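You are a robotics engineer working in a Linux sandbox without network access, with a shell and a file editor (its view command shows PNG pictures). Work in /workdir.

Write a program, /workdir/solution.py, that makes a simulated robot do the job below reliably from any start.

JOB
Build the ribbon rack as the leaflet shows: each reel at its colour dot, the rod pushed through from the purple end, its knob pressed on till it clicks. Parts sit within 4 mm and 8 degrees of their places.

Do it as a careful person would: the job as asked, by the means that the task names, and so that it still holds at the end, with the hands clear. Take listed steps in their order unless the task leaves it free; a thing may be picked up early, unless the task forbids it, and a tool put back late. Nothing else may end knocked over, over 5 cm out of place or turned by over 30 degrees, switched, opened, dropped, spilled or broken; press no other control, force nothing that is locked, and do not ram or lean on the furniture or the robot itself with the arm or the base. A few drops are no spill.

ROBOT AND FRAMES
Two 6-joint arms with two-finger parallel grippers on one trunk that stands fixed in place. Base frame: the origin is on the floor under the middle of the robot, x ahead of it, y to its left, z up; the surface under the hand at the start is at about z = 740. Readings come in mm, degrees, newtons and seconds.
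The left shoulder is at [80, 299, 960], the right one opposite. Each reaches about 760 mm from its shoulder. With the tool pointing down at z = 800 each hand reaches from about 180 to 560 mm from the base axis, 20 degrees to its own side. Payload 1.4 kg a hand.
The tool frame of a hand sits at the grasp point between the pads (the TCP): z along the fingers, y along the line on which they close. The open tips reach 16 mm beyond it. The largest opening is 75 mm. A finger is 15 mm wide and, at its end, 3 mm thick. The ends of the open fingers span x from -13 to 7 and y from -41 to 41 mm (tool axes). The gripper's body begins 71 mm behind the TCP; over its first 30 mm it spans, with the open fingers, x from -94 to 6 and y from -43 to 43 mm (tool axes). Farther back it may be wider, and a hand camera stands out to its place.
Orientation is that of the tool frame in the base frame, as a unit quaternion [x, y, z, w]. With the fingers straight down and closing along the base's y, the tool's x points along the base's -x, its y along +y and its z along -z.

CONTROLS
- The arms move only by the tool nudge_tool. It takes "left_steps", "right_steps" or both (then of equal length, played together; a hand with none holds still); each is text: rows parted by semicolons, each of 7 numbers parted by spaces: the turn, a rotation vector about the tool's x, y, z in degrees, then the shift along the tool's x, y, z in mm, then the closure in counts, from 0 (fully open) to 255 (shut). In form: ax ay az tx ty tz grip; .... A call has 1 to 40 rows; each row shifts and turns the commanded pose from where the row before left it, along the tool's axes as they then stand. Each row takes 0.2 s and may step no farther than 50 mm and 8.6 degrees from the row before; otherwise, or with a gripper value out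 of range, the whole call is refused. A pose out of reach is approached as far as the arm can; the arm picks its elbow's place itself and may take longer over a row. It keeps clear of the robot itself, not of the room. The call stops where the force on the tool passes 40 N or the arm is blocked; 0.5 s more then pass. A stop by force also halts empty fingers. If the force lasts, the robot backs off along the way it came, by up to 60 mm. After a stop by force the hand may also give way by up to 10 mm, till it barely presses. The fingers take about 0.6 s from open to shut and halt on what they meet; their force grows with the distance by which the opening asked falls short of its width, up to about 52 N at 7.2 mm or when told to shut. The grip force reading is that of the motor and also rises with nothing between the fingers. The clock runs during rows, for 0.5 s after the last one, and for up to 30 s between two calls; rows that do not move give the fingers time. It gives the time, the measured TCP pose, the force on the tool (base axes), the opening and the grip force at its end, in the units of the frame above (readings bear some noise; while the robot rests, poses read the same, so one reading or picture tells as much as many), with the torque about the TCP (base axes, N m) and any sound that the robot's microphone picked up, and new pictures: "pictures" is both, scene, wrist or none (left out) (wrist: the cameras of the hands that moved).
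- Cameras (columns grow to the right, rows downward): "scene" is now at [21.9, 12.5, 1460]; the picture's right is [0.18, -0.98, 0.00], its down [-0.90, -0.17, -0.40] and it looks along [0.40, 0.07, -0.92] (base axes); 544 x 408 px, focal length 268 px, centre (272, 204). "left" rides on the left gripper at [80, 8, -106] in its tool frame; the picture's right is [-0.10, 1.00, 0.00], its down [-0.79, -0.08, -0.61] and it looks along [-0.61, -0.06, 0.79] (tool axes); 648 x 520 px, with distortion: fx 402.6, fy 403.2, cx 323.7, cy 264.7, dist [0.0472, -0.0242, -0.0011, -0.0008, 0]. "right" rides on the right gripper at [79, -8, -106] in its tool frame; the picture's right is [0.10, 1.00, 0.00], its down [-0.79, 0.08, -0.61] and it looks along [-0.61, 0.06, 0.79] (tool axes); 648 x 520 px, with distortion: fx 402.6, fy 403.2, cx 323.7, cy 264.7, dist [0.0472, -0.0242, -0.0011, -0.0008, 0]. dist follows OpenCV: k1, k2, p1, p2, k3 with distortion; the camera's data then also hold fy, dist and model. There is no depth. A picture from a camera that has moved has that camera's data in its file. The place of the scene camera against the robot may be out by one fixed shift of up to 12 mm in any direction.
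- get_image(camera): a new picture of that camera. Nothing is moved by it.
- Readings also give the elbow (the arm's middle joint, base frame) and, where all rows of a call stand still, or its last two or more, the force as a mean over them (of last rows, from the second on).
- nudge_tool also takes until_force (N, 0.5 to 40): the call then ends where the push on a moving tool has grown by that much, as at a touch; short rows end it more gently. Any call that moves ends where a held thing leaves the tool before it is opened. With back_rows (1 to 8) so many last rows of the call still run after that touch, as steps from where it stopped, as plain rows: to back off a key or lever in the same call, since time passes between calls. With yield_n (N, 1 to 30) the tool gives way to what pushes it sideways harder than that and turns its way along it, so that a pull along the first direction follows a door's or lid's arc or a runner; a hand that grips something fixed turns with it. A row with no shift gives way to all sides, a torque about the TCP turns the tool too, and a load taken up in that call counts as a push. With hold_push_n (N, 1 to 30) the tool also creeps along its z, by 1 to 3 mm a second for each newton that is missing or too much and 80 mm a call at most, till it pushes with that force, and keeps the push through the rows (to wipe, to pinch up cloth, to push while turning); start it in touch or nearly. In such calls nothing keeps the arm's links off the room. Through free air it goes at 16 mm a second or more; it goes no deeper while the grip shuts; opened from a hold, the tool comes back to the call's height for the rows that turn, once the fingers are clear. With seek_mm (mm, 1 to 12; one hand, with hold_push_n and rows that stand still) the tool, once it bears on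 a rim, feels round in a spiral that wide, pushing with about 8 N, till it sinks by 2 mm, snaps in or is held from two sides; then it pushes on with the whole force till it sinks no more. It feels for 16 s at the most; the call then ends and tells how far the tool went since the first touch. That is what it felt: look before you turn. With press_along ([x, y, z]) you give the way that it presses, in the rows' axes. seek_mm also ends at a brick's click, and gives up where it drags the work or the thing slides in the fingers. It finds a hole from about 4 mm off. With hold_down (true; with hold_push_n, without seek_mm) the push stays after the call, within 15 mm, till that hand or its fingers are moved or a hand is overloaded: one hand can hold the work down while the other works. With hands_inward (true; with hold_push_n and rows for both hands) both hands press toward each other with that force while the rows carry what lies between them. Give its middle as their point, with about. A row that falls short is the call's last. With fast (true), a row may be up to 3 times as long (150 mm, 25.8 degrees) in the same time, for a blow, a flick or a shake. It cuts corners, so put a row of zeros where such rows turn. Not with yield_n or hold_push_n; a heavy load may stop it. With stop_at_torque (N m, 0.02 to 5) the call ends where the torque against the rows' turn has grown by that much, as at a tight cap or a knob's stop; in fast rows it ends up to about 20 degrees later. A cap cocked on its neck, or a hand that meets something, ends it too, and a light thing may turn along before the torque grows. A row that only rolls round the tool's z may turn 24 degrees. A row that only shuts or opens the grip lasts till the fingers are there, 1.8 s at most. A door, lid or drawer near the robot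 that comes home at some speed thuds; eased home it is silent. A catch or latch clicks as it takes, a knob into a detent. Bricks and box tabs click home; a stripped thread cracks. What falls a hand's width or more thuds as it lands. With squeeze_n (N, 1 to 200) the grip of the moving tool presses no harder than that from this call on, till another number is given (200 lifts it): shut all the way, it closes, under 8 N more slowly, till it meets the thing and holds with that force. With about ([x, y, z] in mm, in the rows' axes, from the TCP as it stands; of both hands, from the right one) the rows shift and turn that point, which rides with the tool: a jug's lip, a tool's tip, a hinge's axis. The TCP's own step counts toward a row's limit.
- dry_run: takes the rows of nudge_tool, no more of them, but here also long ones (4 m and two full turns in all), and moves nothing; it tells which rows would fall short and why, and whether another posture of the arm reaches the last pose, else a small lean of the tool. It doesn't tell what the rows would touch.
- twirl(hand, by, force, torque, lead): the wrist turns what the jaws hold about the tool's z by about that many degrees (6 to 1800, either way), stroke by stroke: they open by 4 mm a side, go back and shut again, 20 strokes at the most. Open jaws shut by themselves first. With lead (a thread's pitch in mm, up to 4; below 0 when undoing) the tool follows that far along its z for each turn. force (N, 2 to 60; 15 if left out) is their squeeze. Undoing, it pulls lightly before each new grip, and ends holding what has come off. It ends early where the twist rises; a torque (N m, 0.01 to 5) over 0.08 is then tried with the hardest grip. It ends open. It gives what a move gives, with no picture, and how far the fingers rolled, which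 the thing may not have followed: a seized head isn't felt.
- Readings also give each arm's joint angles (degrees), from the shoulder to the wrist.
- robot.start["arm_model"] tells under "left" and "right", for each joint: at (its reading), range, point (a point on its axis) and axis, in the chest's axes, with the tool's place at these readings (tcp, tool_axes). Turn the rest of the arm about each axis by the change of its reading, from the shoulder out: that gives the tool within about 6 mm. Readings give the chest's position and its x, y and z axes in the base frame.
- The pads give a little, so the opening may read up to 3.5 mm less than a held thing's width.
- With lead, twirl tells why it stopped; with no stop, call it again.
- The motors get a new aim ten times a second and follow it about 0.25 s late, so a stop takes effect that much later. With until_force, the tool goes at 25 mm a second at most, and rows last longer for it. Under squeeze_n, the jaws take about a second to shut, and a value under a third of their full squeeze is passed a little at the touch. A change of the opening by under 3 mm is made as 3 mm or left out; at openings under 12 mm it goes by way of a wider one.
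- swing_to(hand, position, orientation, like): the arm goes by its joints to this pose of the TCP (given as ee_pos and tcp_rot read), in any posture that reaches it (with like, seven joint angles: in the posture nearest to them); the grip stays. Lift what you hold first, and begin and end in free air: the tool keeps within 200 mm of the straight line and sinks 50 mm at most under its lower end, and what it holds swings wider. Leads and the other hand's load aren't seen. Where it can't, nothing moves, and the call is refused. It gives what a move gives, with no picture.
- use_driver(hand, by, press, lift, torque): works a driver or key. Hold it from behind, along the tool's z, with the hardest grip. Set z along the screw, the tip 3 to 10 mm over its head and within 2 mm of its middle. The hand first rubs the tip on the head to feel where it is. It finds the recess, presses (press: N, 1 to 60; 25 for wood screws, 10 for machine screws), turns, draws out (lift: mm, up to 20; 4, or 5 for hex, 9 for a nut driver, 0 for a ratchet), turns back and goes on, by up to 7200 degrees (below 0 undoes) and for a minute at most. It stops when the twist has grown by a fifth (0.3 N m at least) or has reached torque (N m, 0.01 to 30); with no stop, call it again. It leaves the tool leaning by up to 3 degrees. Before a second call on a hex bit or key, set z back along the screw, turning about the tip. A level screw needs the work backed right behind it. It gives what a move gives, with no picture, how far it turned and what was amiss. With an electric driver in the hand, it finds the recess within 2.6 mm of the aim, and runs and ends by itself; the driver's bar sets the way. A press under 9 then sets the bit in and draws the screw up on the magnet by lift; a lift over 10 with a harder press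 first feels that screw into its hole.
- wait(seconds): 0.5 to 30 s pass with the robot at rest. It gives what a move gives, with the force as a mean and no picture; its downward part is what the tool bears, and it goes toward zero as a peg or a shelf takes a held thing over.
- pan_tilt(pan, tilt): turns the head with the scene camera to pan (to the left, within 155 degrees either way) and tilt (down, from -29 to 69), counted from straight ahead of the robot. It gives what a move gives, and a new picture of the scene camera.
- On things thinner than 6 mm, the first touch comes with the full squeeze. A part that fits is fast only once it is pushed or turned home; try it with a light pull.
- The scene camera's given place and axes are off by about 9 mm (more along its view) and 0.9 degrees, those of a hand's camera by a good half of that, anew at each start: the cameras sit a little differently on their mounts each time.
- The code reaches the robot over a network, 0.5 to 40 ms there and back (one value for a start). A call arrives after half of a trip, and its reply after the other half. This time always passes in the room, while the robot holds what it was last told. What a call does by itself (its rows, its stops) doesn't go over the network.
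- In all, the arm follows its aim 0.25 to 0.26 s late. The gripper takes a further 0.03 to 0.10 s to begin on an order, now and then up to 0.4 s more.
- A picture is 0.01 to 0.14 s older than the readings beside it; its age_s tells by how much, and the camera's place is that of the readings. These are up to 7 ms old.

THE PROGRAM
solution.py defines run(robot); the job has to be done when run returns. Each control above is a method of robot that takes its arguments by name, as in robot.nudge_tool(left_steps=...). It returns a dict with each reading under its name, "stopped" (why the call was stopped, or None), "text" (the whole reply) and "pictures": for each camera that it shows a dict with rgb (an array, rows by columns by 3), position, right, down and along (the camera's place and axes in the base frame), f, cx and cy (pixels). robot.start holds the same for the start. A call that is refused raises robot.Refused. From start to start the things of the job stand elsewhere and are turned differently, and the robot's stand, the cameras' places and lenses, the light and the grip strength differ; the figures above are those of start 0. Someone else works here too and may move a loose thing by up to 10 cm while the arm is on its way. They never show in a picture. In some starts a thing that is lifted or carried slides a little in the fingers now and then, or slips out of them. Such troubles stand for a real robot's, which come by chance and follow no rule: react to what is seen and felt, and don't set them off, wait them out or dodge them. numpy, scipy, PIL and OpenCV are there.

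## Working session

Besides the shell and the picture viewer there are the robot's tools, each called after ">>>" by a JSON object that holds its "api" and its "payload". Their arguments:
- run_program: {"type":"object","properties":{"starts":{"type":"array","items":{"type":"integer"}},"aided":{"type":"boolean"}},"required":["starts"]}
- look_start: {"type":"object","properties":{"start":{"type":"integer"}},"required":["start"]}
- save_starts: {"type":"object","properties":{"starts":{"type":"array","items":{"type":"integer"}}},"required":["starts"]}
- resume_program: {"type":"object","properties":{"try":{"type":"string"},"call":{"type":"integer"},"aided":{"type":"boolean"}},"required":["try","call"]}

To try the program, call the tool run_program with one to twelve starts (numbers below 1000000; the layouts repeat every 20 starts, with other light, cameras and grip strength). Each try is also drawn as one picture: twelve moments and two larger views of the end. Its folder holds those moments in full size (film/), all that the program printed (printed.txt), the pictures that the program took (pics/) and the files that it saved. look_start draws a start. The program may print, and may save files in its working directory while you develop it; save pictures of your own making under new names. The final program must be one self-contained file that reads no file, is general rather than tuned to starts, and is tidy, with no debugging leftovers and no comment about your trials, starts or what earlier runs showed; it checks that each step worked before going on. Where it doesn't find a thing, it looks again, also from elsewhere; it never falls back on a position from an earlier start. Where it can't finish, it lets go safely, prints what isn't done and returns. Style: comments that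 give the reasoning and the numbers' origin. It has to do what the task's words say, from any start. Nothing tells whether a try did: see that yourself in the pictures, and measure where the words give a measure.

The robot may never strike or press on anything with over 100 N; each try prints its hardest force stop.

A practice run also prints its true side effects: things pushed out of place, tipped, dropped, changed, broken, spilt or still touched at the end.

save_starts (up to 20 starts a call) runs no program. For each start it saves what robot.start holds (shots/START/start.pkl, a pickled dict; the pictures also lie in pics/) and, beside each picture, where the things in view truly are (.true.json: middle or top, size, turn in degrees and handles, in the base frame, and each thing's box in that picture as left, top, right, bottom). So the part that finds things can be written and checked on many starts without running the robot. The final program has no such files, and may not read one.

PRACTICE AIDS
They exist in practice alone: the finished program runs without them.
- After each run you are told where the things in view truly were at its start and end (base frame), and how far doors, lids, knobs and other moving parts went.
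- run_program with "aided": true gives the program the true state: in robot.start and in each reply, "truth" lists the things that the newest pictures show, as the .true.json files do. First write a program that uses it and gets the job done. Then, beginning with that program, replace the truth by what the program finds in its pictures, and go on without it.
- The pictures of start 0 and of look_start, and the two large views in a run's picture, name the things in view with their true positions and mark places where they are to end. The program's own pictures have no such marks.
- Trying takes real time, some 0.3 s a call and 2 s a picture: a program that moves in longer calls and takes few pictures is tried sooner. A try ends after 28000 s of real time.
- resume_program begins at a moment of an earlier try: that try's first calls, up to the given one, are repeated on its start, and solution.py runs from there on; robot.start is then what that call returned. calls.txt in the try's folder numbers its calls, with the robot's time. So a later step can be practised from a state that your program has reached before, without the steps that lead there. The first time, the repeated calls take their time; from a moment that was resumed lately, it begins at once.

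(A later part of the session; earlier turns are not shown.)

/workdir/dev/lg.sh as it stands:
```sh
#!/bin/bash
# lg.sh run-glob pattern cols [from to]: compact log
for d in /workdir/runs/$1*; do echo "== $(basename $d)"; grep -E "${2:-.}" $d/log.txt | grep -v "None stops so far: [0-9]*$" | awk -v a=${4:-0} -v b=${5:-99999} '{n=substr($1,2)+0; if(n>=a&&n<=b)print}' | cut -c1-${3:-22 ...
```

```bash
cd /workdir; ls; ls dev dev/src; wc -l dev/src/*; cat dev/mk.sh; cat dev/final.py
```

```text
__pycache__
dev
pics
runs
shots
solution.py
start0
dev:
basic.py
bundle.py
cal.pkl
cal_0.pkl
cal_1.pkl
cal_11.pkl
calall.pkl
core.py
dbg.py
dl.sh
ed.py
exp1.py
exp2.py
exp3.py
exp4.py
exp5.py
exp_drop.py
expbase.py
final.py
finger.pkl
j.pkl
kin.py
lg.sh
lib.py
m.py
mk.sh
models.py
plot.py
py
res.sh
src
src_ctx10a
src_ctx11a
src_ctx11b
src_ctx3
src_ctx4
src_ctx5
src_ctx6
src_ctx7
src_ctx8
src_ctx9a
t1.py
t10.py
t11.py
t12.py
t13.py
t14.py
t2.py
t20.py
t21.py
t22.py
t23.py
t24.py
t25.py
t26.py
t27.py
t28.py
t3.py
t30.py
t31.py
t32.py
t33.py
t34.py
t35.py
t36.py
t37.py
t38.py
t39.py
t4.py
t40.py
t41.py
t42.py
t43.py
t5.py
t6.py
t7.py
t8.py
t9.py
v.py
vis.py
wrap.py

dev/src:
1_geo.py
2_vision.py
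3_shapes.py
4_arm.py
5_find.py
6_cell.py
6b_hands.py
7_job.py
    99 dev/src/1_geo.py
   221 dev/src/2_vision.py
   245 dev/src/3_shapes.py
   337 dev/src/4_arm.py
   220 dev/src/5_find.py
   292 dev/src/6_cell.py
   404 dev/src/6b_hands.py
   629 dev/src/7_job.py
  2447 total
#!/bin/bash
# mk.sh [extra files]: dev build -> solution.py ; dev/lib.py is the bare build
cd /workdir; cat dev/src/*.py > dev/lib.py; cat dev/lib.py "$@" dev/wrap.py > solution.py; python -m py_compile solution.py
"""final.py: solution.py without the dev log lines, with some checks"""
import glob,re,ast,builtins,symtable
src=''.join(open(f).read() for f in sorted(glob.glob('/workdir/dev/src/*.py'),key=lambda f:f.replace('6b','6z')))
out=[l for l in src.split('\n') if not l.lstrip().startswith('log(')]
s='\n'.join(out)
s=s.replace("except Trouble as trouble:\n                if troubles == 7","except Trouble:\n                if troubles == 7")
s=re.sub(r'\n+(# -{60})',r'\n\n\n\1',s).rstrip()+'\n'
open('/workdir/solution.py','w').write(s)
tree=ast.parse(s)
for i,l in enumerate(s.split('\n')):
    if len(l)>120: print('long',i+1,len(l))
names=[n for n in ast.walk(tree) if isinstance(n,ast.Name)]
loads={n.id for n in names if isinstance(n.ctx,ast.Load)}|{n.attr for n in ast.walk(tree) if isinstance(n,ast.Attribute) and isinstance(n.ctx,ast.Load)}
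top=symtable.symtable(s,'s','exec'); G={x.get_name() for x in top.get_symbols() if x.is_assigned() or x.is_imported() or x.is_namespace()}
print('unused globals',G-loads-{'run'})
def walk(t):
    for x in t.get_symbols():
        if x.is_global() and x.is_referenced() and x.get_name() not in G and not hasattr(builtins,x.get_name()): print('undefined',x.get_name(),t.get_name())
    for c in t.get_children(): walk(c)
walk(top)
for f in ast.walk(tree):
    if isinstance(f,ast.FunctionDef):
        if f.name not in loads and not f.name.startswith('__') and f.name!='run': print('unused def',f.name)
        ns=[n for n in ast.walk(f) if isinstance(n,ast.Name)]
        un=({n.id for n in ns if isinstance(n.ctx,ast.Store)}|{a.arg for a in f.args.args})-{n.id for n in ns if isinstance(n.ctx,ast.Load)}-{'_','self'}
        if un: print('unused in',f.name,un)
print('attrs never read',{n.attr for n in ast.walk(tree) if isinstance(n,ast.Attribute) and isinstance(n.ctx,ast.Store)}-loads)
print(len(s.split('\n')),'lines', 'log(' in s.replace('np.log(',''))
```

```bash
cd /workdir; cat dev/src/7_job.py
```

```text
# ---------------------------------------------------------------- the job

SLOT_ORDER = 0, 5, 1, 2, 3, 4      # the leaflet has the end plates go in before the dividers
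LEAN = 35            # for rod and knob: the fingers' sloping edge then stands clear of the end plates
ROD_HOME = -4.2      # the rod's middle along the rack when its head is at the end plate
KNOB_HALF = 11       # half the knob's length


def slot_pose(slot):
    return shift(AXIS_X, SLOT_Y[slot], 0)


def both_ways(T):
    """Plates and reels are the same on both faces. The pose that faces left comes first."""
    return sorted([T, T @ turn(180 * Z)], key=lambda T: -T[1, 1])[:1 + (abs(T[1, 1]) < .6)]


class Job(Hands):
    """The leaflet's steps. Goals are poses in the base's frame."""

    def check_grip(self, arm, views, pivot):
        """Finds the part in the fingers. It can only have slid along them or turned between them;
        beyond 7 mm or 15 degrees it would hardly be held any more."""
        kind, T = arm.part.kind, arm.pose() @ arm.grip
        sights = [(view, kind.shape) for view in views]
        closing = abs(arm.grip[1, :3]).argmax()
        free = [axis for axis in range(3) if axis != closing]
        spin = 0 if kind.round and kind is not ROD else 1      # a reel's turn, or the knob's, doesn't show
        E = np.eye(3)
        poses = np.array([T @ shift(pivot + a * E[free[0]] + b * E[free[1]]) @ turn(c * E[closing]) @ shift(-pivot)
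                          for a, b, c in grid((7, 1), (7, 1), (4, .25) if kind is ROD else (15 * spin, 3))])
        spread = np.full(6, .2)
        spread[free], spread[3 + closing] = 5, 5 if spin else .01
        if kind is ROD:
            spread[[2, 5]] = 2, .7
        if kind in (ROD, KNOB):      # seen from behind, their length tells little
            spread[1] = .7
        at = shift(pivot)
        about = [(view, placed(shape, inv(at))) for view, shape in sights]
        stayed = Fit(about, T @ at, np.minimum(spread, 1.5), (4, 3, 2))
        slid = Fit(about, best_of(sights, T, poses) @ at, spread, (4, 3, 2), T @ at)
        fit = slid if slid.count > 1.1 * stayed.count else stayed
        log('  grip', kind.name, six(inv(T @ at) @ fit.pose), fit.count, round(fit.share, 2), 'SLID' if fit is slid else '', stayed.count)
        if fit.share < .4:
            raise Trouble(f'the {kind.name} is not to be made out in the fingers')
        arm.grip = inv(arm.pose()) @ fit.pose @ inv(at)

    def on_rack(self, arm, goal):
        """The held part's pose against its goal on the rack."""
        return gap(inv(self.base) @ arm.pose() @ arm.grip, goal)

    def shows(self, view, part):
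        """Whether a view has this part at its place on the rack, within the job's 4 mm."""
        base = view and self.base_in(view)
        if base is None:
            return False
        fit = Fit([(view, part.kind.seen(part.pose)[0])], base @ part.pose, (1.5, 2, 2, 1.5, .5, 1.5), (4, 3, 2))
        log('  left', part.kind.name, gap(inv(base) @ fit.pose, part.pose), fit.count, round(fit.share, 2))
        return fit.share > .3 and norm(gap(inv(base) @ fit.pose, part.pose)[:3]) < 4

    def check_built(self, arm, parts, view):
        """Parts that have been let go have to show at their places, in this view or else from two other sides."""
        for part in parts:
            target = self.place(part)[:3, 3]
            if not (self.shows(view, part)
                    or any(self.shows(self.view_from(arm, target, yaw, 10, 260), part) for yaw in (0, 50))):
                self.built.remove(part)
                self.lost_at, self.unchecked = target, []
                raise Trouble(f'the {part.kind.name} has not stayed in its place')
        self.unchecked = []

    # -- plates and reels

    def lower_in(self, arm, goal, entry, tip, tries):
        """Lowers the held part to its goal on the rack; entry mm above it, it may catch on a rim.
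        Friction holds a tip where it lands, and the wrist is too soft to drag it along. So the
        part is tapped down by the shoulder alone, which leaves the other joints where they were
        set, and is lifted and aimed anew, by each of tries, until it sinks in. True if it has."""
        point, rim_at = apply(arm.grip, tip), entry

        def tool(*p):
            return self.base @ shift(p) @ goal @ inv(arm.grip)

        def height():
            return self.on_rack(arm, goal)[2] - rim_at

        def stroke(mm):
            arm.turn_joints(np.eye(6)[SHOULDER] * mm / sink[2], 3, mm < 0)

        def come_down():
            """Straight down from over the rails, which stand 9 mm high beside the slots."""
            arm.move(tool(0, 0, entry + 16), step=8)
            self.see_base(arm)
            arm.settle(tool(0, 0, entry + 14), point, within=(1.5, 3, 1.5), tries=3)
            arm.move(tool(0, 0, entry + 5), step=4)

        self.travel(arm, tool(0, 0, entry + 16))
        come_down()
        for dx, dy in tries:
            self.see_base(arm)
            sink = arm.jacobian(point)[:3, SHOULDER]
            way = sink / sink[2]
            arm.settle(shift(4.5 * way) @ tool(dx, dy, rim_at), point, unit(way), (.5, 1.8, (1.3, 1.3, .8)), 12)
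            log('  aimed', (dx, dy), self.on_rack(arm, goal)[:3] - [0, 0, rim_at] - way * height(), round(height(), 1), self.on_rack(arm, goal)[3:], arm.read('wrist_force'))
            if height() > 7.5 and arm.read('wrist_force')[2] > 2.5:      # it stands on a rail
                come_down()
                continue
            # Aimed 9 mm below the rim, the soft arm presses with a few newtons.
            stroke(-9 - height())
            if height() > -4 and arm.read('wrist_force')[2] < 3:
                stroke(-12)
            log('  tap', self.on_rack(arm, goal)[:3] - [0, 0, entry], arm.read('wrist_force'))
            # It may have landed on the rim, which tells how high that is. The plates' tops, which
            # a reel lands on, are round and may take it 4 mm lower.
            if height() > (-4.5 if arm.part.kind.round else -2.5):
                rim_at = (rim_at + entry + np.clip(height() + rim_at - entry + 1, -1, 3)) / 2
                stroke(4 - height())
                continue
            # Home, gently and then firmly. A reel may have slid down in the fingers unseen; once it is
            # that far between its plates, it can only sink into its cradle.
            for extra, slack in (6, 3.5), (14, 12 if arm.part.kind.round else 5.5):
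                x, y = self.on_rack(arm, goal)[:2]
                arm.move(tool(x / 2, y / 2, -extra), step=4, pressing=True)
                self.see_base(arm)
                log('  home', self.on_rack(arm, goal), arm.read('wrist_force'))
                x, y, z = self.on_rack(arm, goal)[:3]
                if z < slack and np.hypot(x, y) < 8:      # the soft wrist may be bent by some millimetres
                    return True
                if z > 12:      # caught so high up, a firmer push won't help
                    break
            arm.move(shift(0, 0, 5 - height()) @ arm.pose(), step=4)
        arm.move(shift(0, 0, 16) @ arm.pose(), step=4)
        return False

    def leave(self, arm, goal, spare):
        """Lets go of a part at its goal; the fingers open by no more than its neighbours allow."""
        part = arm.part
        part.pose = goal
        self.built.append(part)
        self.unchecked = [part]
        self.let_go(arm, spare)
        arm.move(shift(0, 0, 32) @ arm.pose(), step=10)
        arm.set_opening(FULL_OPENING)
        self.check_built(arm, [part], arm.look())

    def in_slot(self, slot):
        return next((part for part in self.built if np.allclose(part.pose, slot_pose(slot))), None)

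    def on_axis(self, kind):
        return next((part for part in self.built if part.kind is kind), None)

    def free_slots(self, kind, arm):
        """Empty slots for this kind of plate, the nearest to the arm first."""
        slots = SLOT_ORDER[:2] if kind is END_PLATE else SLOT_ORDER[2:]
        return [slot for slot in slots if not self.in_slot(slot)][::arm.sign]

    def take_plate(self, kind, slot):
        """Takes a plate by its faces, pitched no more than reach needs, with 4 degrees to spare should it
        turn in the fingers. If that is over 25 degrees, it is taken for a nearer slot instead, and
        waits there for the other hand. Gives the arm that holds it."""
        def grasp(pitch):      # the pads then lie just under the hole
            return shift(0, 0, 32) @ hand_down(pitch=pitch)

        def first_of(source, options):
            for arm, target, most in options:
                pitch = self.least_pitch(arm, lambda pitch: [
                    shift(0, 0, up) @ T for up in (0, 72)       # where it sits, and carried over the others
                    for T in (source @ grasp(pitch), self.base @ slot_pose(target) @ grasp(pitch - 4))], most)
                if pitch is not None:
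                    return Plan(arm, source, grasp(pitch), 12, (0, 25, 45))
            return None

        def planner(part):
            arm = self.nearer(part.middle())
            options = [(arm, slot, 25), (arm, self.free_slots(kind, arm)[0], 40)]
            return kind.stands(part.pose) and self.with_room(kind, (first_of(T, options) for T in both_ways(part.pose)))

        log('PLATE', slot)
        waiting = next(filter(None, map(self.in_slot, SLOT_ORDER[SLOT_ORDER.index(slot):])), None)
        if waiting is None:
            return self.fetch(kind, planner)
        arm = self.nearer((self.base @ slot_pose(slot))[:3, 3])
        plan = first_of(self.place(waiting), [(arm, slot, 40), (self.other(arm), slot, 40)])
        if plan is None:
            raise OutOfReach(arm)
        self.take(waiting, plan)
        return plan.arm

    def check_plate(self, arm):
        """Edge-on, the hand's own camera can't tell how far forward the plate sits; the other one can.
        The plate is held just beyond the base's end, so that both have the base in view as well."""
        other, spot = self.other(arm), self.base @ shift(-30, 118 * arm.sign, 45)
        self.park(other)
        self.travel(arm, spot @ inv(arm.grip))
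        side = self.view_from(other, spot[:3, 3], 85, 22, 380, 33)
        own = self.see_base(arm)
        base = side and self.base_in(side)
        if base is None:
            raise Trouble(f'the {other.side} camera does not make out the base')
        side.pose = self.base @ inv(base) @ side.pose
        self.check_grip(arm, [own, side], AXIS_Z * Z)
        self.park(other)

    def set_plate(self, arm, slot):
        """Sets the held plate in its slot or, if this arm doesn't reach that, in one where it waits for the other."""
        kind = arm.part.kind
        for reach in .6, 1, 1.5:      # a slot has 0.5 mm to spare, so the aims lie about that far apart
            self.check_plate(arm)
            goals = [slot_pose(each) for each in [slot] + self.free_slots(kind, arm)]
            goal = max(goals, key=lambda goal: min(5, *(
                arm.room(self.base @ shift(0, 0, up) @ goal @ inv(arm.grip)) for up in (0, 72))))
            tries = reach * np.array([(0, 0), (0, 0), (-1, 0), (1, 0), (0, .5), (0, -.5)])
            if self.lower_in(arm, goal, TAB, -TAB * Z, tries):
                self.leave(arm, goal, 6)
                return
        raise Trouble(f'the {kind.name} does not go in')

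    def fit_plate(self, slot):
        for _ in range(3):      # it may have to wait in another slot first
            self.set_plate(self.holder() or self.take_plate(DIVIDER if 0 < slot < 5 else END_PLATE, slot), slot)
            if self.in_slot(slot):
                return
        raise Trouble('neither arm reaches the slot')

    def fit_reel(self, colour):
        """A reel is taken by its faces, with the tips 13 mm over its middle, so that they end above
        the plates. About its axis the hand may stand at any pitch."""
        kind, grasp = REELS[colour], shift(0, 0, 29) @ hand_down()

        def pitched(arm, T):
            pitch = self.least_pitch(
                arm, lambda pitch: [shift(0, 0, up) @ T @ turn(-pitch * Y) @ grasp for up in (0, 62)], 45)
            return None if pitch is None else T @ turn(-pitch * Y)

        def planner(part):
            arm = self.nearer(part.middle())
            poses = (pitched(arm, rolled(T)) for T in both_ways(part.pose) if abs(T[2, 1]) < .3)
            plans = (Plan(arm, T, grasp, 8, (0, -20 * arm.sign, 45)) for T in poses if T is not None)
            return self.with_room(kind, plans)

        log('REEL', colour)
        arm = self.holder() or self.fetch(kind, planner)
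        goal = pitched(arm, self.base @ shift(AXIS_X, DOT_Y[colour], 27))      # its radius
        if goal is None:
            raise OutOfReach(arm)
        goal = inv(self.base) @ goal
        self.travel(arm, self.aloft(arm, self.base @ goal @ grasp))
        self.check_grip(arm, [arm.look()], np.zeros(3))
        # The plates top out at 40 mm, and leave it 1.5 mm on either side.
        if not self.lower_in(arm, goal, 38, np.zeros(3), [(0, 0), (0, -1), (0, 1), (0, 0), (0, -2), (0, 2)]):
            raise Trouble(f'the {colour} reel does not go in')
        self.leave(arm, goal, 3)

    # -- the rod

    def take_round(self, arm, kind, y):
        """Takes rod or knob across its axis at y, with the camera behind it and the fingers clear of the board."""
        aspect = hand_down(-90 * arm.sign, LEAN)

        def planner(part):
            if part.pose[1, 1] < .5 or abs(part.pose[2, 1]) > .25:      # turned by over 60 degrees, or not level
                return None
            level = rolled(part.pose)
            pitch = self.least_pitch(arm, lambda pitch: [
                shift(0, 0, up) @ level @ turn(-pitch * Y) @ shift(0, y, 8) @ aspect for up in (0, 60)], 45, 2)
            if pitch is None:
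                return None
            T = level @ turn(-pitch * Y)
            lowest = apply(T @ shift(0, y, 0) @ aspect, np.vstack(hand_hulls(22)))[:, 2].min()
            axis = apply(T, y * Y)[2]
            depth = 5.3 if axis < BOARD_Z + 14.5 else 9     # on the board, the tips have to stay over its rails
            up = np.clip((axis - depth - lowest) / np.cos(np.radians(pitch)), 8, 14)
            return self.with_room(kind, [Plan(arm, T, shift(0, y, up) @ aspect, 5, (0, 10 * arm.sign, 35))])

        self.fetch(kind, planner, arm)

    def axis_goal(self, arm, y, travel):
        """The pose on the rack's axis at y, rolled so that the arm reaches it and travel mm before."""
        def goal(pitch):
            return shift(AXIS_X, y, AXIS_Z) @ turn(-pitch * Y)
        pitch = self.least_pitch(arm, lambda pitch: [
            self.base @ shift(0, arm.sign * back, 0) @ goal(pitch) @ inv(arm.grip) for back in (0, travel)], 45, 10)
        if pitch is None:
            raise OutOfReach(arm)
        return goal(pitch)

    def watch_rack(self):
        """The left camera's view along the rack, from beyond the red end. From this low, the rod's end
< truncated lines 289-331 >
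...)[1] > entry + 10:
                return
            arm.move(tool(-14), step=5)
            point = look_at_rod()
        raise Trouble('the rod does not go in')

    def push_rod(self, arm, goal):
        """Pushes the rod on, 15 mm at a time, till the other hand's camera has its end stand out."""
        def tool(y):
            return self.base @ shift(aside[0], y, aside[2]) @ goal @ inv(arm.grip)

        def depth():
            return self.on_rack(arm, goal)[1]

        began, aside, catches = self.base, Z, 0
        for _ in range(40):
            was = depth()
            arm.move(tool(min(was + 15, 5)), step=5, pressing=True)
            force = arm.read('wrist_force') @ self.base[:3, :3]
            view = self.follow_base()
            base = self.base_in(arm.look(), END_ON)
            if base is not None and norm(gap(base, self.base)) < 4:     # near the end, the hand hides the base
                self.base = base
            log('  rod', self.on_rack(arm, goal), force, aside, gap(self.base, began)[:3])
            # The holes guide the rod, so the hand gives way to them: 2 N stand for about 1 mm.
            aside = np.clip(.8 * aside + .2 * Z + .5 * (force - np.clip(force, -.7, .7)), -3, 3)
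            if depth() > -6 and self.stands_out(view):
                return
            if norm(gap(self.base, began)[:3]) > 20:      # it only pushes the rack before it
                break
            if force[1] < -2.5 or depth() < was + 4:
                # A push bends the leaning wrist down, which jams the rod: draw back, and come again.
                arm.move(tool(depth() - 6), step=3)
                catches += 1
                if catches % 2 == 0 and depth() > -60:      # from here on, the rod lies level by itself
                    self.reseat(arm, shift(0, depth(), 0) @ goal)
        raise Trouble('the rod does not go through')

    def stands_out(self, view):
        """Whether the rod's thin end shows beyond the red end plate, within 4 mm of its place."""
        def tip(eye):      # it shows against the dark plate
            P, along, outward, _ = ROD.shape(eye)
            return tuple(column[P[:, 1] > STUB_TIP - 9] for column in (P, along, outward, np.full(len(P), BRIGHT)))

        base = self.base_in(view)
        if base is None:
            return False
        home = base @ shift(AXIS_X, ROD_HOME, AXIS_Z - .5)      # it lies on the bottom of its holes
        guess = best_of([(view, tip)], home, np.array([home @ shift(x, y - 3, 0) for x, y in grid((3, .5), (6, .5))]))
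        fit = Fit([(view, tip)], guess, (1, 4, .3, .01, .01, .01), (2, 2))
        log('  stub', six(inv(home) @ fit.pose), fit.count, fit.share)
        return fit.share > .55 and (inv(home) @ fit.pose)[1, 3] > -4

    def reseat(self, arm, lies, T=None):
        """Lets rod or knob come to rest on the rack, and takes it again as it lies; from T, if that is given."""
        arm.relax()
        arm.set_opening(arm.part.kind.width + 8)
        if T is not None:
            arm.settle(T)
        arm.set_opening(0)
        if not arm.holds():
            raise Trouble(f'the {arm.part.kind.name} has dropped')
        arm.grip = inv(arm.pose()) @ self.base @ lies

    def thread_rod(self):
        """The purple end is the right arm's. It keeps hold of the rod, to back it against the knob."""
        arm, other = self.right, self.left
        log('ROD')
        if arm.part is None:
            self.park(arm)
            self.check_built(other, list(map(self.on_axis, REELS.values())), self.watch_rack())
            self.take_round(arm, ROD, ROD_GRIP)
        self.park(other)
        goal = self.axis_goal(arm, ROD_HOME, 215)      # from 30 mm before the first hole
        self.enter_rod(arm, goal)
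        self.push_rod(arm, goal)
        self.reseat(arm, goal)
        arm.way_out, arm.part.pose = None, goal
        self.built.append(arm.part)
        self.see_base(other)
        arm.grip = inv(arm.pose()) @ self.base @ goal

    # -- the knob

    def hold_rod(self, rod):
        """Takes the threaded rod's head again."""
        arm, grasp = self.right, shift(0, ROD_GRIP, 8) @ hand_down(90, LEAN)
        arm.set_opening(ROD.width + 10)
        self.travel(arm, self.place(rod) @ shift(0, -25, 35) @ grasp)
        self.see_base(arm, END_ON)
        self.grip(arm, rod, grasp, 5, ROD.width)

    def rod_off_home(self):
        """The held rod may give way along its holes, and the knob's goal with it."""
        arm = self.right
        return (inv(self.base) @ arm.pose() @ arm.grip)[1, 3] - ROD_HOME if arm.part else 0

    def knob_short(self, goal):
        return self.on_rack(self.left, goal)[1] - self.rod_off_home()

    def squeeze(self, goal, limit):
        """Both hands press towards each other along the rod, harder step by step, until it clicks.
        The wrists would bend by over 10 degrees under that force, so each motor is aimed ahead by
        what its share of the load costs it, and by what it has still given way.
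        Gives how far short of home the knob was at 4 N; beyond limit it doesn't press on."""
        way, knob_arm = self.base[:3, 1], self.left
        rest = {arm: arm.q() for arm in self.arms}
        extra = {arm: np.zeros(6) for arm in self.arms}
        short = 0
        for force in range(2, 22, 2):      # it clicks at about 14 N, and over 20 N it slides in the fingers
            aims, gone = {}, {arm: gap(arm.pose(), arm.pose(rest[arm]))[:3] @ way for arm in self.arms}
            for arm in self.arms:
                J = arm.jacobian(arm.grip[:3, 3])
                along = np.linalg.solve(J, np.r_[way, 0, 0, 0])
                held = rest[arm] + along * (gone[arm] - gone[self.other(arm)]) / 2
                extra[arm] += .5 * (held - arm.q())
                lead = np.degrees(J[:3].T @ way) / 1000 * -arm.sign * force / STIFFNESS
                aim = held + arm.band[:, 0] + lead + extra[arm]
                aims[arm] = [arm.aim + (aim - arm.aim) * s for s in (1 / 3, 2 / 3, 1, 1)]
            if force > 14 and not self.allows(aims):      # so far ahead, the two hands' aims would meet
                break
            try:
                self.play(aims, True)
            except Trouble:      # even after a stop, the hands have to ease off
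                break
            log('  press', force, round(self.knob_short(goal), 1), *[x for a in self.arms for x in (a.read('wrist_force'), gap(a.pose(), a.pose(rest[a])))])
            if self.clicked:
                break
            if force == 4:
                # By now the hands read 5 mm past home if the rod's end has found the hole, and
                # 7 mm short of it if it bears on the rim, where a harder push would skid off.
                short = self.knob_short(goal)
                if short > limit:
                    break
                knob = knob_arm.pose(rest[knob_arm]) @ knob_arm.grip
                straight = shift(knob[:3, 3]) @ turn(np.degrees(np.cross(knob[:3, 1], way))) @ frame(knob[:3, :3])
                rest[knob_arm] = knob_arm.solve(straight @ inv(knob_arm.grip), rest[knob_arm])[0]
        # Both ease off together, or one would push the rack away.
        eased = {arm: arm.lead([arm.q()])[0] for arm in self.arms}
        n = int(max(abs(arm.aim - eased[arm]).max() for arm in self.arms) / 1.5) + 1
        self.play({arm: [arm.aim + (eased[arm] - arm.aim) * (i + 1) / n for i in range(n)] for arm in self.arms}, True)
        return short

    def comes_off(self, goal):
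        """Draws the knob back. If it is wedged on the rod, the other hand gives way instead."""
        was = self.knob_short(goal)
        self.left.move(shift(14 * self.base[:3, 1]) @ self.left.pose(), step=4, pressing=True)
        log('  drawn', was, self.knob_short(goal), self.left.read('wrist_force'))
        return self.knob_short(goal) > was + 7

    def press_home(self, goal):
        """After a push: goes on till the knob has clicked or is off the rod again, as a hand that rose with it
        wedged would lift the whole rack. Let go, it hangs loose on the rod, drooping by 0 to 12 degrees."""
        arm = self.left
        for _ in range(4):
            if self.clicked or arm.holds() and self.comes_off(goal):
                return
            self.right.relax()
            hangs = shift(goal[:3, 3] + (4 + self.rod_off_home()) * Y)
            roll = frame(goal[:3, :3])
            self.reseat(arm, hangs @ turn(-6 * X) @ roll, self.base @ hangs @ roll @ inv(arm.grip))
            self.squeeze(goal, np.inf)
        if not self.clicked:
            self.step_back(arm)
            raise Trouble('the knob sticks on the rod')

    def press_knob(self):
        arm, back = self.left, self.right
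        log('KNOB')
        rod = self.on_axis(ROD)
        if arm.part is None:
            self.take_round(arm, KNOB, 3)
        goal = self.axis_goal(arm, ROD_HOME + STUB_TIP, 45)

        def tool(y, x=0, z=0):
            return self.base @ shift(x, y + self.rod_off_home(), z) @ goal @ inv(arm.grip)

        self.travel(arm, max(tool(45, -75), tool(45, 75), key=arm.room))    # dark wood shows best against the mat
        self.check_grip(arm, [arm.look()], np.zeros(3))
        self.travel(arm, tool(40))
        if back.part is None:
            self.hold_rod(rod)
        self.see_base(arm, END_ON)
        point = apply(arm.grip, -KNOB_HALF * Y)
        arm.way_out, self.clicked = tool(25), False
        # The hole has 0.9 mm to spare. A touch bends the leaning wrist down, so the aim is 1 mm high,
        # and further tries go round that. A try that gets 5.5 mm deeper than another is in the hole.
        farthest = 0
        for n, (dx, dz) in enumerate([(0, 1), (0, 2.2), (1.4, 1), (0, -.4), (-1.4, 1), (1.4, 2.4), (-1.4, 2.4),
                                      (1.4, -.8), (-1.4, -.8), (0, -2)]):
            arm.move(tool(KNOB_HALF + 8, dx, dz), step=5)
            for _ in range(2):
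                self.see_base(arm, END_ON)
                arm.settle(tool(KNOB_HALF + 6, dx, dz), point, self.base[:3, 1], (.5, 2, .9), 8)
            log('  aimed', self.on_rack(arm, goal), self.on_rack(back, rod.pose))
            for y in KNOB_HALF - 2, 3:
                arm.steer(tool(y, dx, dz), point, self.base[:3, 1], (.5, 2, 1.), 2, True)
                log('  touched', self.on_rack(arm, goal), arm.read('wrist_force'), back.read('wrist_force'))
            limit = max(1.5 + n / 4, farthest - 5.5)
            short = self.squeeze(goal, limit)
            self.press_home(goal)
            if self.clicked or short <= limit:
                break
            farthest = max(farthest, short)
        if not self.clicked:
            self.awkward = True      # how it sits in the fingers by now doesn't show from behind
            raise Trouble('the knob does not click')
        log('  eased', self.on_rack(arm, goal), self.on_rack(back, rod.pose))
        knob = arm.part
        arm.way_out, knob.pose = None, goal
        self.built.append(knob)
        self.unchecked = [knob]
        self.park(back)
        self.step_back(arm)
        self.check_built(arm, [knob], arm.look())

    # -- the whole job

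    def recover(self):
        """Gets both hands clear after a trouble, keeps what they still hold, and finds the base anew."""
        self.note(self.robot.wait(seconds=1))
        for arm in self.arms:
            if arm.part is not None and not arm.holds():
                self.lost_at, self.astray, arm.part = arm.pose()[:3, 3], arm.part not in self.built, None
            if arm.way_out is not None:
                way_out, arm.way_out = arm.way_out, None
                arm.move(way_out, step=5)
            if arm.part in self.unchecked:
                self.step_back(arm)
            if arm.part is None:      # low down there is no room to open wide
                arm.set_opening(arm.width() + 8)
            if arm.part not in self.built:
                self.rise(arm)
            if arm.part is None:
                arm.set_opening(FULL_OPENING)
        looker = self.right if self.right.part is not None and self.right.part.kind is not ROD else self.left
        self.base = self.search_base(looker, self.base_in)
        self.check_built(looker, self.unchecked, None)
        carrier = next((arm for arm in self.arms if arm.part is not None and arm.part not in self.built), None)
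        if carrier and (self.awkward or self.astray):
            self.awkward = False
            self.lay_down(carrier)
        elif self.astray:
            self.survey(np.r_[self.lost_at[:2], BOARD_Z])

    def to_do(self):
        """The steps that are left, in the leaflet's order: a name, a method and its arguments."""
        plates = [(f'the plate in slot {slot + 1}', self.fit_plate, slot)
                  for slot in SLOT_ORDER if not self.in_slot(slot)]
        others = [(REELS[colour], self.fit_reel, colour) for colour in reversed(DOT_Y)]
        others += [(ROD, self.thread_rod), (KNOB, self.press_knob)]
        return plates + [(f'the {kind.name}', *step) for kind, *step in others if not self.on_axis(kind)]

    def build(self):
        """A step may fail seven times. If a part has failed twice, it is moved to bare mat and taken anew."""
        troubles, troubled = collections.Counter(), False
        while troubled or self.to_do():
            try:
                if troubled:
                    self.recover()
                else:
                    name, step, *args = self.to_do()[0]
                    self.awkward &= name in troubles
                    step(*args)
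                troubled = False
            except Trouble as trouble:
                log('TROUBLE', trouble)
                troubles[name] += 1
                if troubles[name] == 8:
                    raise
                troubled = True
                self.awkward |= troubles[name] in (2, 5)

    def clear_hands(self):
        """Sets down what the hands still hold, where it was taken, and parks them."""
        for arm in self.arms:
            try:
                if arm.way_out is not None:
                    arm.move(arm.way_out, step=5)
                if arm.holds() and arm.part not in self.built:
                    self.park(self.other(arm))
                    self.travel(arm, shift(0, 0, 2) @ arm.part.pose @ inv(arm.grip))
                    self.let_go(arm, 5)
                self.park(arm)
            except Trouble as trouble:
                print(f'The {arm.side} hand could not be cleared: {trouble}.')


def run(robot):
    job = Job(robot)
    try:
        job.get_ready()
        job.build()
        outcome = 'The rack is built.'
    except Exception as trouble:      # whatever has stopped the job, the hands have to let go safely
        log(__import__('traceback').format_exc())
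        outcome = f'Stopped: {trouble}. Not done: ' + ', '.join(step[0] for step in job.to_do())
    job.clear_hands()
    print(outcome)
```

```bash
cd /workdir; dev/lg.sh 036_start357 "." 170 215 900 | head -200
```

```text
== 036_start357
[220] base [0.76 0.04 0.59 0.26 0.11 -0.17] 277 1.0
[223] took end plate 11.8 [-0.7 0.01 0.3 -0.04 -0.01 -0.03]
[232] base [1.13 0.67 1.05 0.29 -0.26 -0.03] 254 0.98
[232] base [1.02 1.31 -0.64 0.03 -0.12 -0.18] 244 0.91
[232] grip end plate [0.42 -0.25 1.43 -0.09 0.53 0.08] 112 0.88 112
[240] base [-0.16 -0.26 -0.35 0.11 0.03 0.04] 237 0.97
[242] base [0.07 -0.27 -0.11 0. -0.01 -0.02] 221 0.97
[243] aimed ((0.0), (0.0)) [0.16 0.27 0.] 4.2 [-0.28 -0.6 0.2] [-1. -0.5 -0.6]
[244] tap [-1.29 0.59 -7.88] [0.1 0. 0.6]
[246] base [0.04 -0.37 -0.18 -0.14 -0.06 0.18] 203 0.99
[246] home [-0.41 0.09 1.29 0.12 0.6 -0.07] [1.1 0.5 7.8]
[251] base [-0.38 0.21 1.26 -0.01 0.06 0.07] 245 1.0
[251] left end plate [0.39 0.01 -0.12 -0.25 0.01 0.16] 59 0.72
[251] PLATE 5
[258] guess end plate 0.04 [7, 0] [309.06 245.2 768. 15.69 9.06 -119.2]
[258] guess end plate 0.04 [7, 0] [309.06 245.2 768. 15.69 9.06 -119.2]
[264] guess end plate 0.0 [0, 1] [327.21 223.17 754. 11.7 -121.5 -121.5]
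[264] guess end plate 0.0 [0, 1] [327.21 223.17 754. 11.7 -121.5 -121.5]
[267] saw ['green reel'] [-70.43 284.29 9.93 -0.07 -0.33 -178.21]
[267] saw ['purple reel'] [-70.76 180.91 10.32 0.04 0.32 172.79]
[267] saw ['knob', 'knob'] [135.02 159.95 -6.75 -0.21 0.04 -1.21]
[267] saw ['red reel'] [-70.73 232.29 10.13 0.06 0.33 178.79]
[267] saw ['blue reel'] [34.9 283.48 9.86 -0.07 -0.33 -178.21]
[267] saw ['yellow reel'] [34.6 232.31 10.05 0.06 0.33 178.79]
[270] saw ['knob'] [133.41 160.92 -6.76 -0.22 0.03 -7.21]
[270] saw ['blue reel'] [32.57 284.5 9.86 -0.08 -0.32 -175.21]
[270] saw ['yellow reel'] [33.67 232.79 10.05 0.06 0.33 178.79]
[273] saw ['purple reel', 'purple reel'] [-71.37 180.39 10.32 -0.07 -0.33 -178.21]
[273] saw ['divider', 'divider'] [17.91 -255.54 -0.13 -0.07 -0.33 -178.21]
[273] saw ['divider', 'divider'] [17.96 -205.39 -0.31 -0.07 -0.33 -178.21]
[273] saw ['divider', 'divider'] [-81.25 -205.76 -0.24 -0.07 -0.33 -178.21]
[273] saw ['yellow reel', 'yellow reel'] [31.71 230.11 10.06 -0.21 -0.12 -81.21]
[276] saw ['rod'] [132.66 -24.85 0.93 -0.21 0.04 0.06]
[276] saw ['knob'] [133.08 157.51 -6.74 -0.21 0.04 -1.21]
[281] saw ['divider', 'divider', 'divider'] [19.07 -207.42 -0.31 0.06 0.33 178.79]
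[281] saw ['divider', 'divider', 'divider'] [12.08 -256.93 3.88 -0.45 15.04 1.75]
[281] saw ['divider', 'divider', 'divider'] [-80.4 -207.89 -0.23 0.06 0.33 178.79]
[281] saw ['divider', 'divider'] [-79.66 -307.36 0.14 -0.07 -0.33 -178.21]
[289] saw ['purple reel'] [-59.46 176.2 10.33 -0.14 -0.25 -144.21]
[289] saw ['knob', 'knob'] [134.68 157.93 -6.75 -0.21 0.05 1.79]
[289] saw ['blue reel', 'blue reel'] [34.44 280.76 9.87 -0.08 -0.32 -175.21]
[289] saw ['yellow reel'] [34.54 231.16 10.06 -0.08 -0.32 -175.21]
[292] saw ['green reel', 'green reel'] [-70.34 279.49 9.95 -0.08 -0.32 -175.21]
[292] saw ['purple reel'] [-69.63 180.25 10.32 -0.08 -0.32 -175.21]
[292] saw ['knob'] [136.75 156.64 -6.74 -0.21 0.05 4.79]
[292] saw ['divider', 'divider'] [20.73 -207.94 -0.31 -0.07 -0.33 -178.21]
[292] saw ['red reel'] [-69.9 230.35 10.13 -0.08 -0.32 -175.21]
[292] saw ['blue reel'] [34.44 279.94 9.87 -0.08 -0.32 -172.21]
[295] saw ['rod', 'rod'] [132.58 -20.36 0.92 -0.21 0.04 -0.2]
[295] saw ['knob'] [133.59 160.22 -6.75 -0.21 0.04 -1.21]
[298] saw ['green reel'] [-66.07 282.79 9.94 0.06 0.33 178.79]
[298] saw ['purple reel'] [-70.19 183.77 10.31 0.05 0.33 175.79]
[298] saw ['red reel'] [-68.14 231.71 10.13 0.05 0.33 175.79]
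[298] saw ['blue reel'] [33.16 282.75 9.86 0.06 0.33 178.79]
[298] saw ['yellow reel'] [32.48 230.79 10.06 -0.22 0.02 -12.21]
[301] saw ['green reel'] [-71.39 283.83 9.94 0.06 0.33 178.79]
[301] saw ['purple reel'] [-72.68 184.73 10.31 0.04 0.32 172.79]
[301] saw ['divider', 'divider'] [29.25 246.78 3.5 9.7 110.19 -7.03]
[301] saw ['red reel'] [-71.66 233.03 10.13 0.05 0.33 175.79]
[301] saw ['blue reel'] [33.06 284.19 9.86 0.05 0.33 175.79]
[301] saw ['yellow reel'] [33.8 231.72 10.05 -0.22 0.02 -12.21]
[304] saw ['knob'] [131.31 162.49 -6.76 -0.21 0.03 -4.21]
[304] saw ['blue reel'] [40.85 283.17 9.86 0.04 0.32 172.79]
[304] saw ['yellow reel'] [39.21 232.2 10.05 -0.22 0. -21.21]
[309] saw ['knob'] [132.43 152.13 -6.72 0.05 0.33 175.79]
[309] saw ['divider', 'divider', 'divider'] [19.02 -205.78 -0.31 -0.07 -0.33 -178.21]
[309] saw ['divider', 'divider'] [19.39 -255.64 -0.13 -0.07 -0.33 -178.21]
[309] saw ['end plate', 'end plate'] [19.7 -305.64 0.06 0.06 0.33 178.79]
[315] guess end plate 0.84 [63, 76] [374.33 -218.07 764.78 0.27 -1.2 -177.79]
[315] guess end plate 0.42 [42, 33] [370.04 -219.92 768.54 -0.68 14.63 7.79]
[315] guess end plate 0.78 [60, 72] [374.31 -215.4 762.81 0.4 -0.16 -178.51]
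[315] guess end plate 0.54 [24, 81] [373.87 -215.09 767.98 23.03 0.66 -177.47]
[315] guess end plate 0.54 [30, 63] [370.05 -215.59 769.6 -0.13 110.48 2.95]
[315] tumbled end plate 0.91 0.77 [63, 101] [374.99 -215.28 761.36 0.48 0.19 -177.88]
[315] tumbled end plate 0.91 0.76 [61, 102] [375.1 -215.28 761.28 -0.02 -0.7 2.19]
[315] tumbled end plate 0.9 0.75 [61, 99] [375.13 -215.25 761.49 1.41 0.3 -177.85]
[315] tumbled end plate 0.86 0.69 [36, 102] [367.15 -215.31 782.03 -0.92 140.39 1.77]
[315] tumbled end plate 0.84 0.59 [24, 101] [366.56 -215.29 783.21 -1.21 153.18 1.46]
[315] tumbled end plate 0.84 0.5 [22, 82] [374.32 -215.06 767.32 23.91 0.86 -177.15]
[315] found end plate [20.03 -307.33 -2.75 0.53 -0.41 -179.23]
[319] refine end plate [-0.73 -0.61 -0.18 -0.12 0.07 -0.52] 72 0.86
[325] took end plate 11.8 [-0.18 -0.46 1.16 0.05 0.08 0.28]
[334] base [-1.99 0.7 -0.32 -0.3 0.1 0.34] 258 0.98
[334] base [1.48 -0.73 0.04 0.22 -0.06 -0.44] 291 0.99
[334] grip end plate [-0.77 0.01 1.64 0.04 0.29 0.] 93 0.78 93
[342] base [0.04 -0.91 -0.26 -0.23 0.03 0.04] 242 0.98
[346] base [-0.2 0.08 -0.66 -0.03 0.04 -0.04] 236 0.98
[348] aimed ((0.0), (0.0)) [0.24 -0.28 0.] 5.2 [-0.03 -0.4 -0.34] [-0.4 -0.3 0.3]
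[349] tap [-0.8 -0.47 -6.15] [-1.3 -0.9 -0.3]
[351] base [-0.82 0.51 -0.26 -0.06 -0.04 0.1] 212 0.99
[351] home [0.39 0.26 0.74 -0.03 0.32 0.19] [1.2 -0.1 4.2]
[356] base [0.45 -0.68 0.85 -0.03 0.04 -0.09] 241 0.99
[356] left end plate [0.66 0.21 0.5 0.35 0.07 1.22] 92 0.8
[356] PLATE 1
[363] guess divider 0.88 [57, 77] [272.79 -115.29 763.59 -0.53 -0.86 -176.38]
[363] guess divider 0.55 [34, 60] [274.73 -117.78 768.22 -22.75 0.71 175.77]
[363] guess divider 0.82 [49, 76] [272.84 -115.52 765.21 -0.62 0.35 -178.1]
[363] guess divider 0.73 [35, 97] [265.89 -116.18 766.48 -0.71 14.96 1.11]
[363] guess divider 0.68 [34, 80] [269.9 -115.75 768.91 -1.09 110.33 -1.1]
[363] found divider [-78.5 -205.19 -1.19 -0.43 0.06 -178.64]
[367] refine divider [-0.6 0.23 0.43 0.07 0.01 -1.7] 70 0.92
[371] took divider 5.8 [0.99 0.17 0.06 -0.47 -0.83 0.14]
[380] base [0.27 0.25 1.53 0.15 0.04 -0.06] 225 0.97
[380] base [2.97 -1.26 -0.16 0.28 -0.17 -0.39] 249 0.98
[380] grip divider [-0.58 -0.12 0.82 -0.05 0.52 0.03] 85 0.85 85
[388] base [0.09 -0.99 -1.53 -0.09 0.04 0.04] 261 0.99
[393] base [0.5 0.44 0.81 0.07 -0.14 0.01] 237 0.99
[401] aimed ((0.0), (0.0)) [-0.13 -0.24 0.] 4.6 [0.02 -0.17 0.16] [0.5 -1.7 -0.4]
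[402] tap [-0.85 -0.57 -7.54] [0.4 -0.1 0.2]
[404] base [0.11 0.09 -0.46 -0. -0.04 -0.05] 222 0.99
[404] home [-0.19 0.31 1.45 -0.11 0.16 0.22] [2.3 1.5 2.7]
[409] base [-0.19 -0.05 0.63 -0.04 0.04 0.02] 242 0.99
[409] left divider [0.3 -0.12 0.27 -0.28 0. 0.] 41 0.53
[409] PLATE 1
[416] base [0.54 -0.53 1.29 0.15 0.28 -0.33] 247 1.0
[419] took divider 5.8 [0.07 0.19 0.72 -0.03 0.03 0.01]
[428] base [1.49 1.42 0.72 0.38 -0.28 -0.05] 224 0.96
[428] base [0.83 1.08 -0.8 0.02 -0.11 -0.06] 214 0.89
[428] grip divider [0.13 -0.06 1.19 -0.01 0.34 0.02] 90 0.87 90
[436] base [0.07 -0.73 -0.04 -0.18 0.01 0.12] 244 0.99
[439] base [-0.24 0.33 -0.53 0.05 0.02 0.01] 228 0.99
[440] aimed ((0.0), (0.0)) [-0.3 0.23 0.] 4.3 [-0.29 -0.41 -0.34] [0.3 0.3 -0.3]
[441] tap [-1.47 0.82 -9.16] [-0.6 -0.3 0.7]
[443] base [0.29 -0.34 -0.55 -0.01 -0.01 0.1] 211 0.98
[443] home [-0.59 0.09 1.41 0.05 0.38 -0.1] [1.1 -0.5 8.6]
[448] base [-0.32 0.18 1.46 -0.01 -0.03 -0.15] 241 1.0
[448] left divider [0.05 -0.13 0.08 -0.16 0. -0.51] 73 0.78
[448] PLATE 2
[457] guess divider 0.86 [52, 103] [274.91 -215.68 762.29 -0.93 -0.63 -177.43]
[457] guess divider 0.71 [31, 109] [276.62 -219.15 767.95 -23.15 0.92 177.1]
[457] guess divider 0.82 [43, 105] [274.83 -217.27 765.32 -0.51 -0.1 -178.23]
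[457] guess divider 0.69 [27, 97] [267.53 -217.49 766.94 -0.35 14.94 1.67]
[457] guess divider 0.72 [34, 87] [271.43 -217.62 769.88 -1.07 110.34 1.86]
[457] found divider [-81.55 -306.84 -0.23 -0.97 -0.66 -179.2]
[461] refine divider [0.64 0.04 -0.35 -0. 0.01 -0.74] 70 0.92
[466] took divider 5.8 [0.32 0.05 -0.09 -0.19 0.39 -0.31]
[475] base [-1.88 -0.09 -0.12 -0.29 -0. 0.18] 202 0.98
[475] base [1.62 -1.1 0.16 0.17 -0.13 -0.4] 213 0.97
[475] grip divider [-1.09 -0.1 0.36 -0.06 0.16 0.02] 96 0.94 96
[483] base [-0.21 -0.19 -0.48 -0.08 0.03 -0.07] 223 0.96
[485] base [-0.25 -0.3 -0.9 -0.11 0.05 0.03] 218 0.98
[486] aimed ((0.0), (0.0)) [-0.18 0.06 0.] 5.9 [0.14 -0.06 0.2] [-1.7 -0.6 -0.7]
[487] tap [-0.79 -0.29 -8.36] [0.5 -0.1 0.6]
[489] base [-0.07 0.74 0.66 0.19 0. -0.06] 195 0.99
[489] home [-0.12 0.16 1.55 -0.02 0.04 -0.04] [1.4 0.9 3.6]
[494] base [-0.14 -0.07 0.44 -0.04 -0.01 0.11] 221 1.0
[494] left divider [0.33 -0.2 0.26 -0.48 0.01 0.03] 43 0.55
[494] PLATE 2
[501] base [0.48 -0.38 0.93 0.09 0.21 -0.22] 221 1.0
[504] took divider 5.8 [-0.6 -0.34 0.36 -0.15 -0.14 0.08]
[513] base [1.52 0.35 1.31 0.23 -0.21 0.05] 200 0.98
[513] base [1.47 1.19 -0.91 0.02 -0.18 -0.3] 191 0.9
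[513] grip divider [0.89 -0.11 1.43 -0.05 0.08 0.03] 91 0.89 91
[521] base [-0.34 -0.51 -1.02 -0.06 -0.03 -0.07] 229 1.0
[524] base [-0.41 -0.34 0.08 -0.14 0.08 0.02] 214 0.99
[526] aimed ((0.0), (0.0)) [0.17 0.39 0.] 4.4 [-0.04 -0.42 0.02] [0.6 0.3 0.5]
[527] tap [-1.11 1.2 -7.52] [0.2 1.7 -0.1]
[529] base [0.75 0.41 -0.54 0.03 -0.07 0.02] 202 0.99
[529] home [-0.7 0.17 1.7 0.39 0.42 -0.08] [1.8 0.1 7.7]
[534] base [-0.69 0.4 1.15 0.07 0.03 -0.13] 217 1.0
[534] left divider [0.11 0.07 -0.08 0.02 0. -0.11] 69 0.81
[534] PLATE 3
[543] guess divider 0.94 [67, 78] [372.51 -117.25 766.17 1.1 -1.22 -179.37]
[543] guess divider 0.55 [28, 80] [374. -117.64 767.71 -22.92 0.56 175.78]
[543] guess divider 0.87 [53, 104] [371.5 -114.7 764.23 0.04 -0.57 -178.93]
[543] guess divider 0.71 [32, 95] [363.28 -114.83 766.86 -0.6 14.93 0.99]
[543] guess divider 0.72 [33, 89] [368.08 -114.95 768.94 -0.95 110.41 1.07]
[543] found divider [19.33 -207.67 -0.78 -1.21 1.27 179.33]
[547] refine divider [-0.75 1.49 -0.16 0.05 0.01 0.28] 70 0.91
[552] took divider 5.8 [1.09 -0.61 1.48 0.04 -0.13 -0.01]
[561] base [-1.08 0.26 0.08 -0.2 -0.03 0.25] 176 0.99
[561] base [1.48 -0.93 -0.14 0.23 -0.12 -0.38] 175 0.98
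[561] grip divider [-0.81 -0.11 -1.05 -0.04 0.5 0.03] 97 0.96 97
[569] base [-0.52 -0.44 -1.29 -0.07 0.04 0.03] 193 0.99
[571] base [-0.79 0.68 -0.07 0.14 0.15 -0.06] 187 0.99
[573] aimed ((0.0), (0.0)) [0.31 -0.16 0.] 5.4 [0.02 -0.18 -0.4] [-1.5 -2. 0.1]
[574] tap [-0.08 -0.56 -6.71] [-0.9 -1.6 0.2]
[576] base [0.65 -0.09 0.32 -0.04 -0.14 -0.02] 176 1.0
[576] home [-0.24 -0.01 1.64 0.14 -0.11 -0.08] [0.5 0.8 2.8]
[581] base [0.29 -0.03 0.55 -0.02 -0.07 0.05] 185 1.0
[581] left divider [0.46 -0.44 0.79 -0.14 0.03 -0.11] 64 0.84
[581] PLATE 4
[588] guess divider 0.88 [56, 104] [372.68 -166.46 763.76 -1.38 -1.01 -175.76]
[588] guess divider 0.63 [27, 96] [375.39 -168.74 768.09 -22.92 0.95 177.04]
[588] guess divider 0.87 [51, 107] [372.32 -164.55 764.52 -0.41 -0.18 -178.09]
[588] guess divider 0.71 [32, 95] [364.78 -164.8 766.47 -0.42 14.91 1.89]
[588] guess divider 0.72 [34, 89] [368.93 -164.9 769.23 -1.2 110.41 1.86]
[588] found divider [19.17 -258.15 -0.59 -1.3 -0.6 -178.13]
[592] refine divider [-1.05 0.83 -0.38 0.03 -0. -2.1] 68 0.89
[596] took divider 5.8 [0.97 -0.03 2.03 -0.39 -0.27 -0.3]
[605] base [-0.05 0.07 1.09 -0.03 0.04 0.11] 148 0.99
[605] base [2.92 -0.83 0.25 0.17 -0.25 -0.4] 153 0.97
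[605] grip divider [0.18 -0.1 -0.82 -0.03 -0.53 0.03] 86 0.89 86
[613] base [-0.39 -1.11 -0.98 -0.13 -0. 0.] 177 0.95
[616] base [-0.07 0.86 -0.34 0.13 0.06 -0.06] 168 1.0
[618] aimed ((0.0), (0.0)) [0.07 -0.3 0.] 5.9 [0.29 -0.35 0.15] [-2.6 -0.4 -1.]
[619] tap [-0.83 -1. -9.18] [-1.5 -1.6 0.2]
[621] base [0.52 -0.16 0.2 -0.01 -0.1 0.01] 142 1.0
[621] home [-0.23 0.28 1.74 0.06 -0.01 0.03] [1.7 1. 3.1]
```

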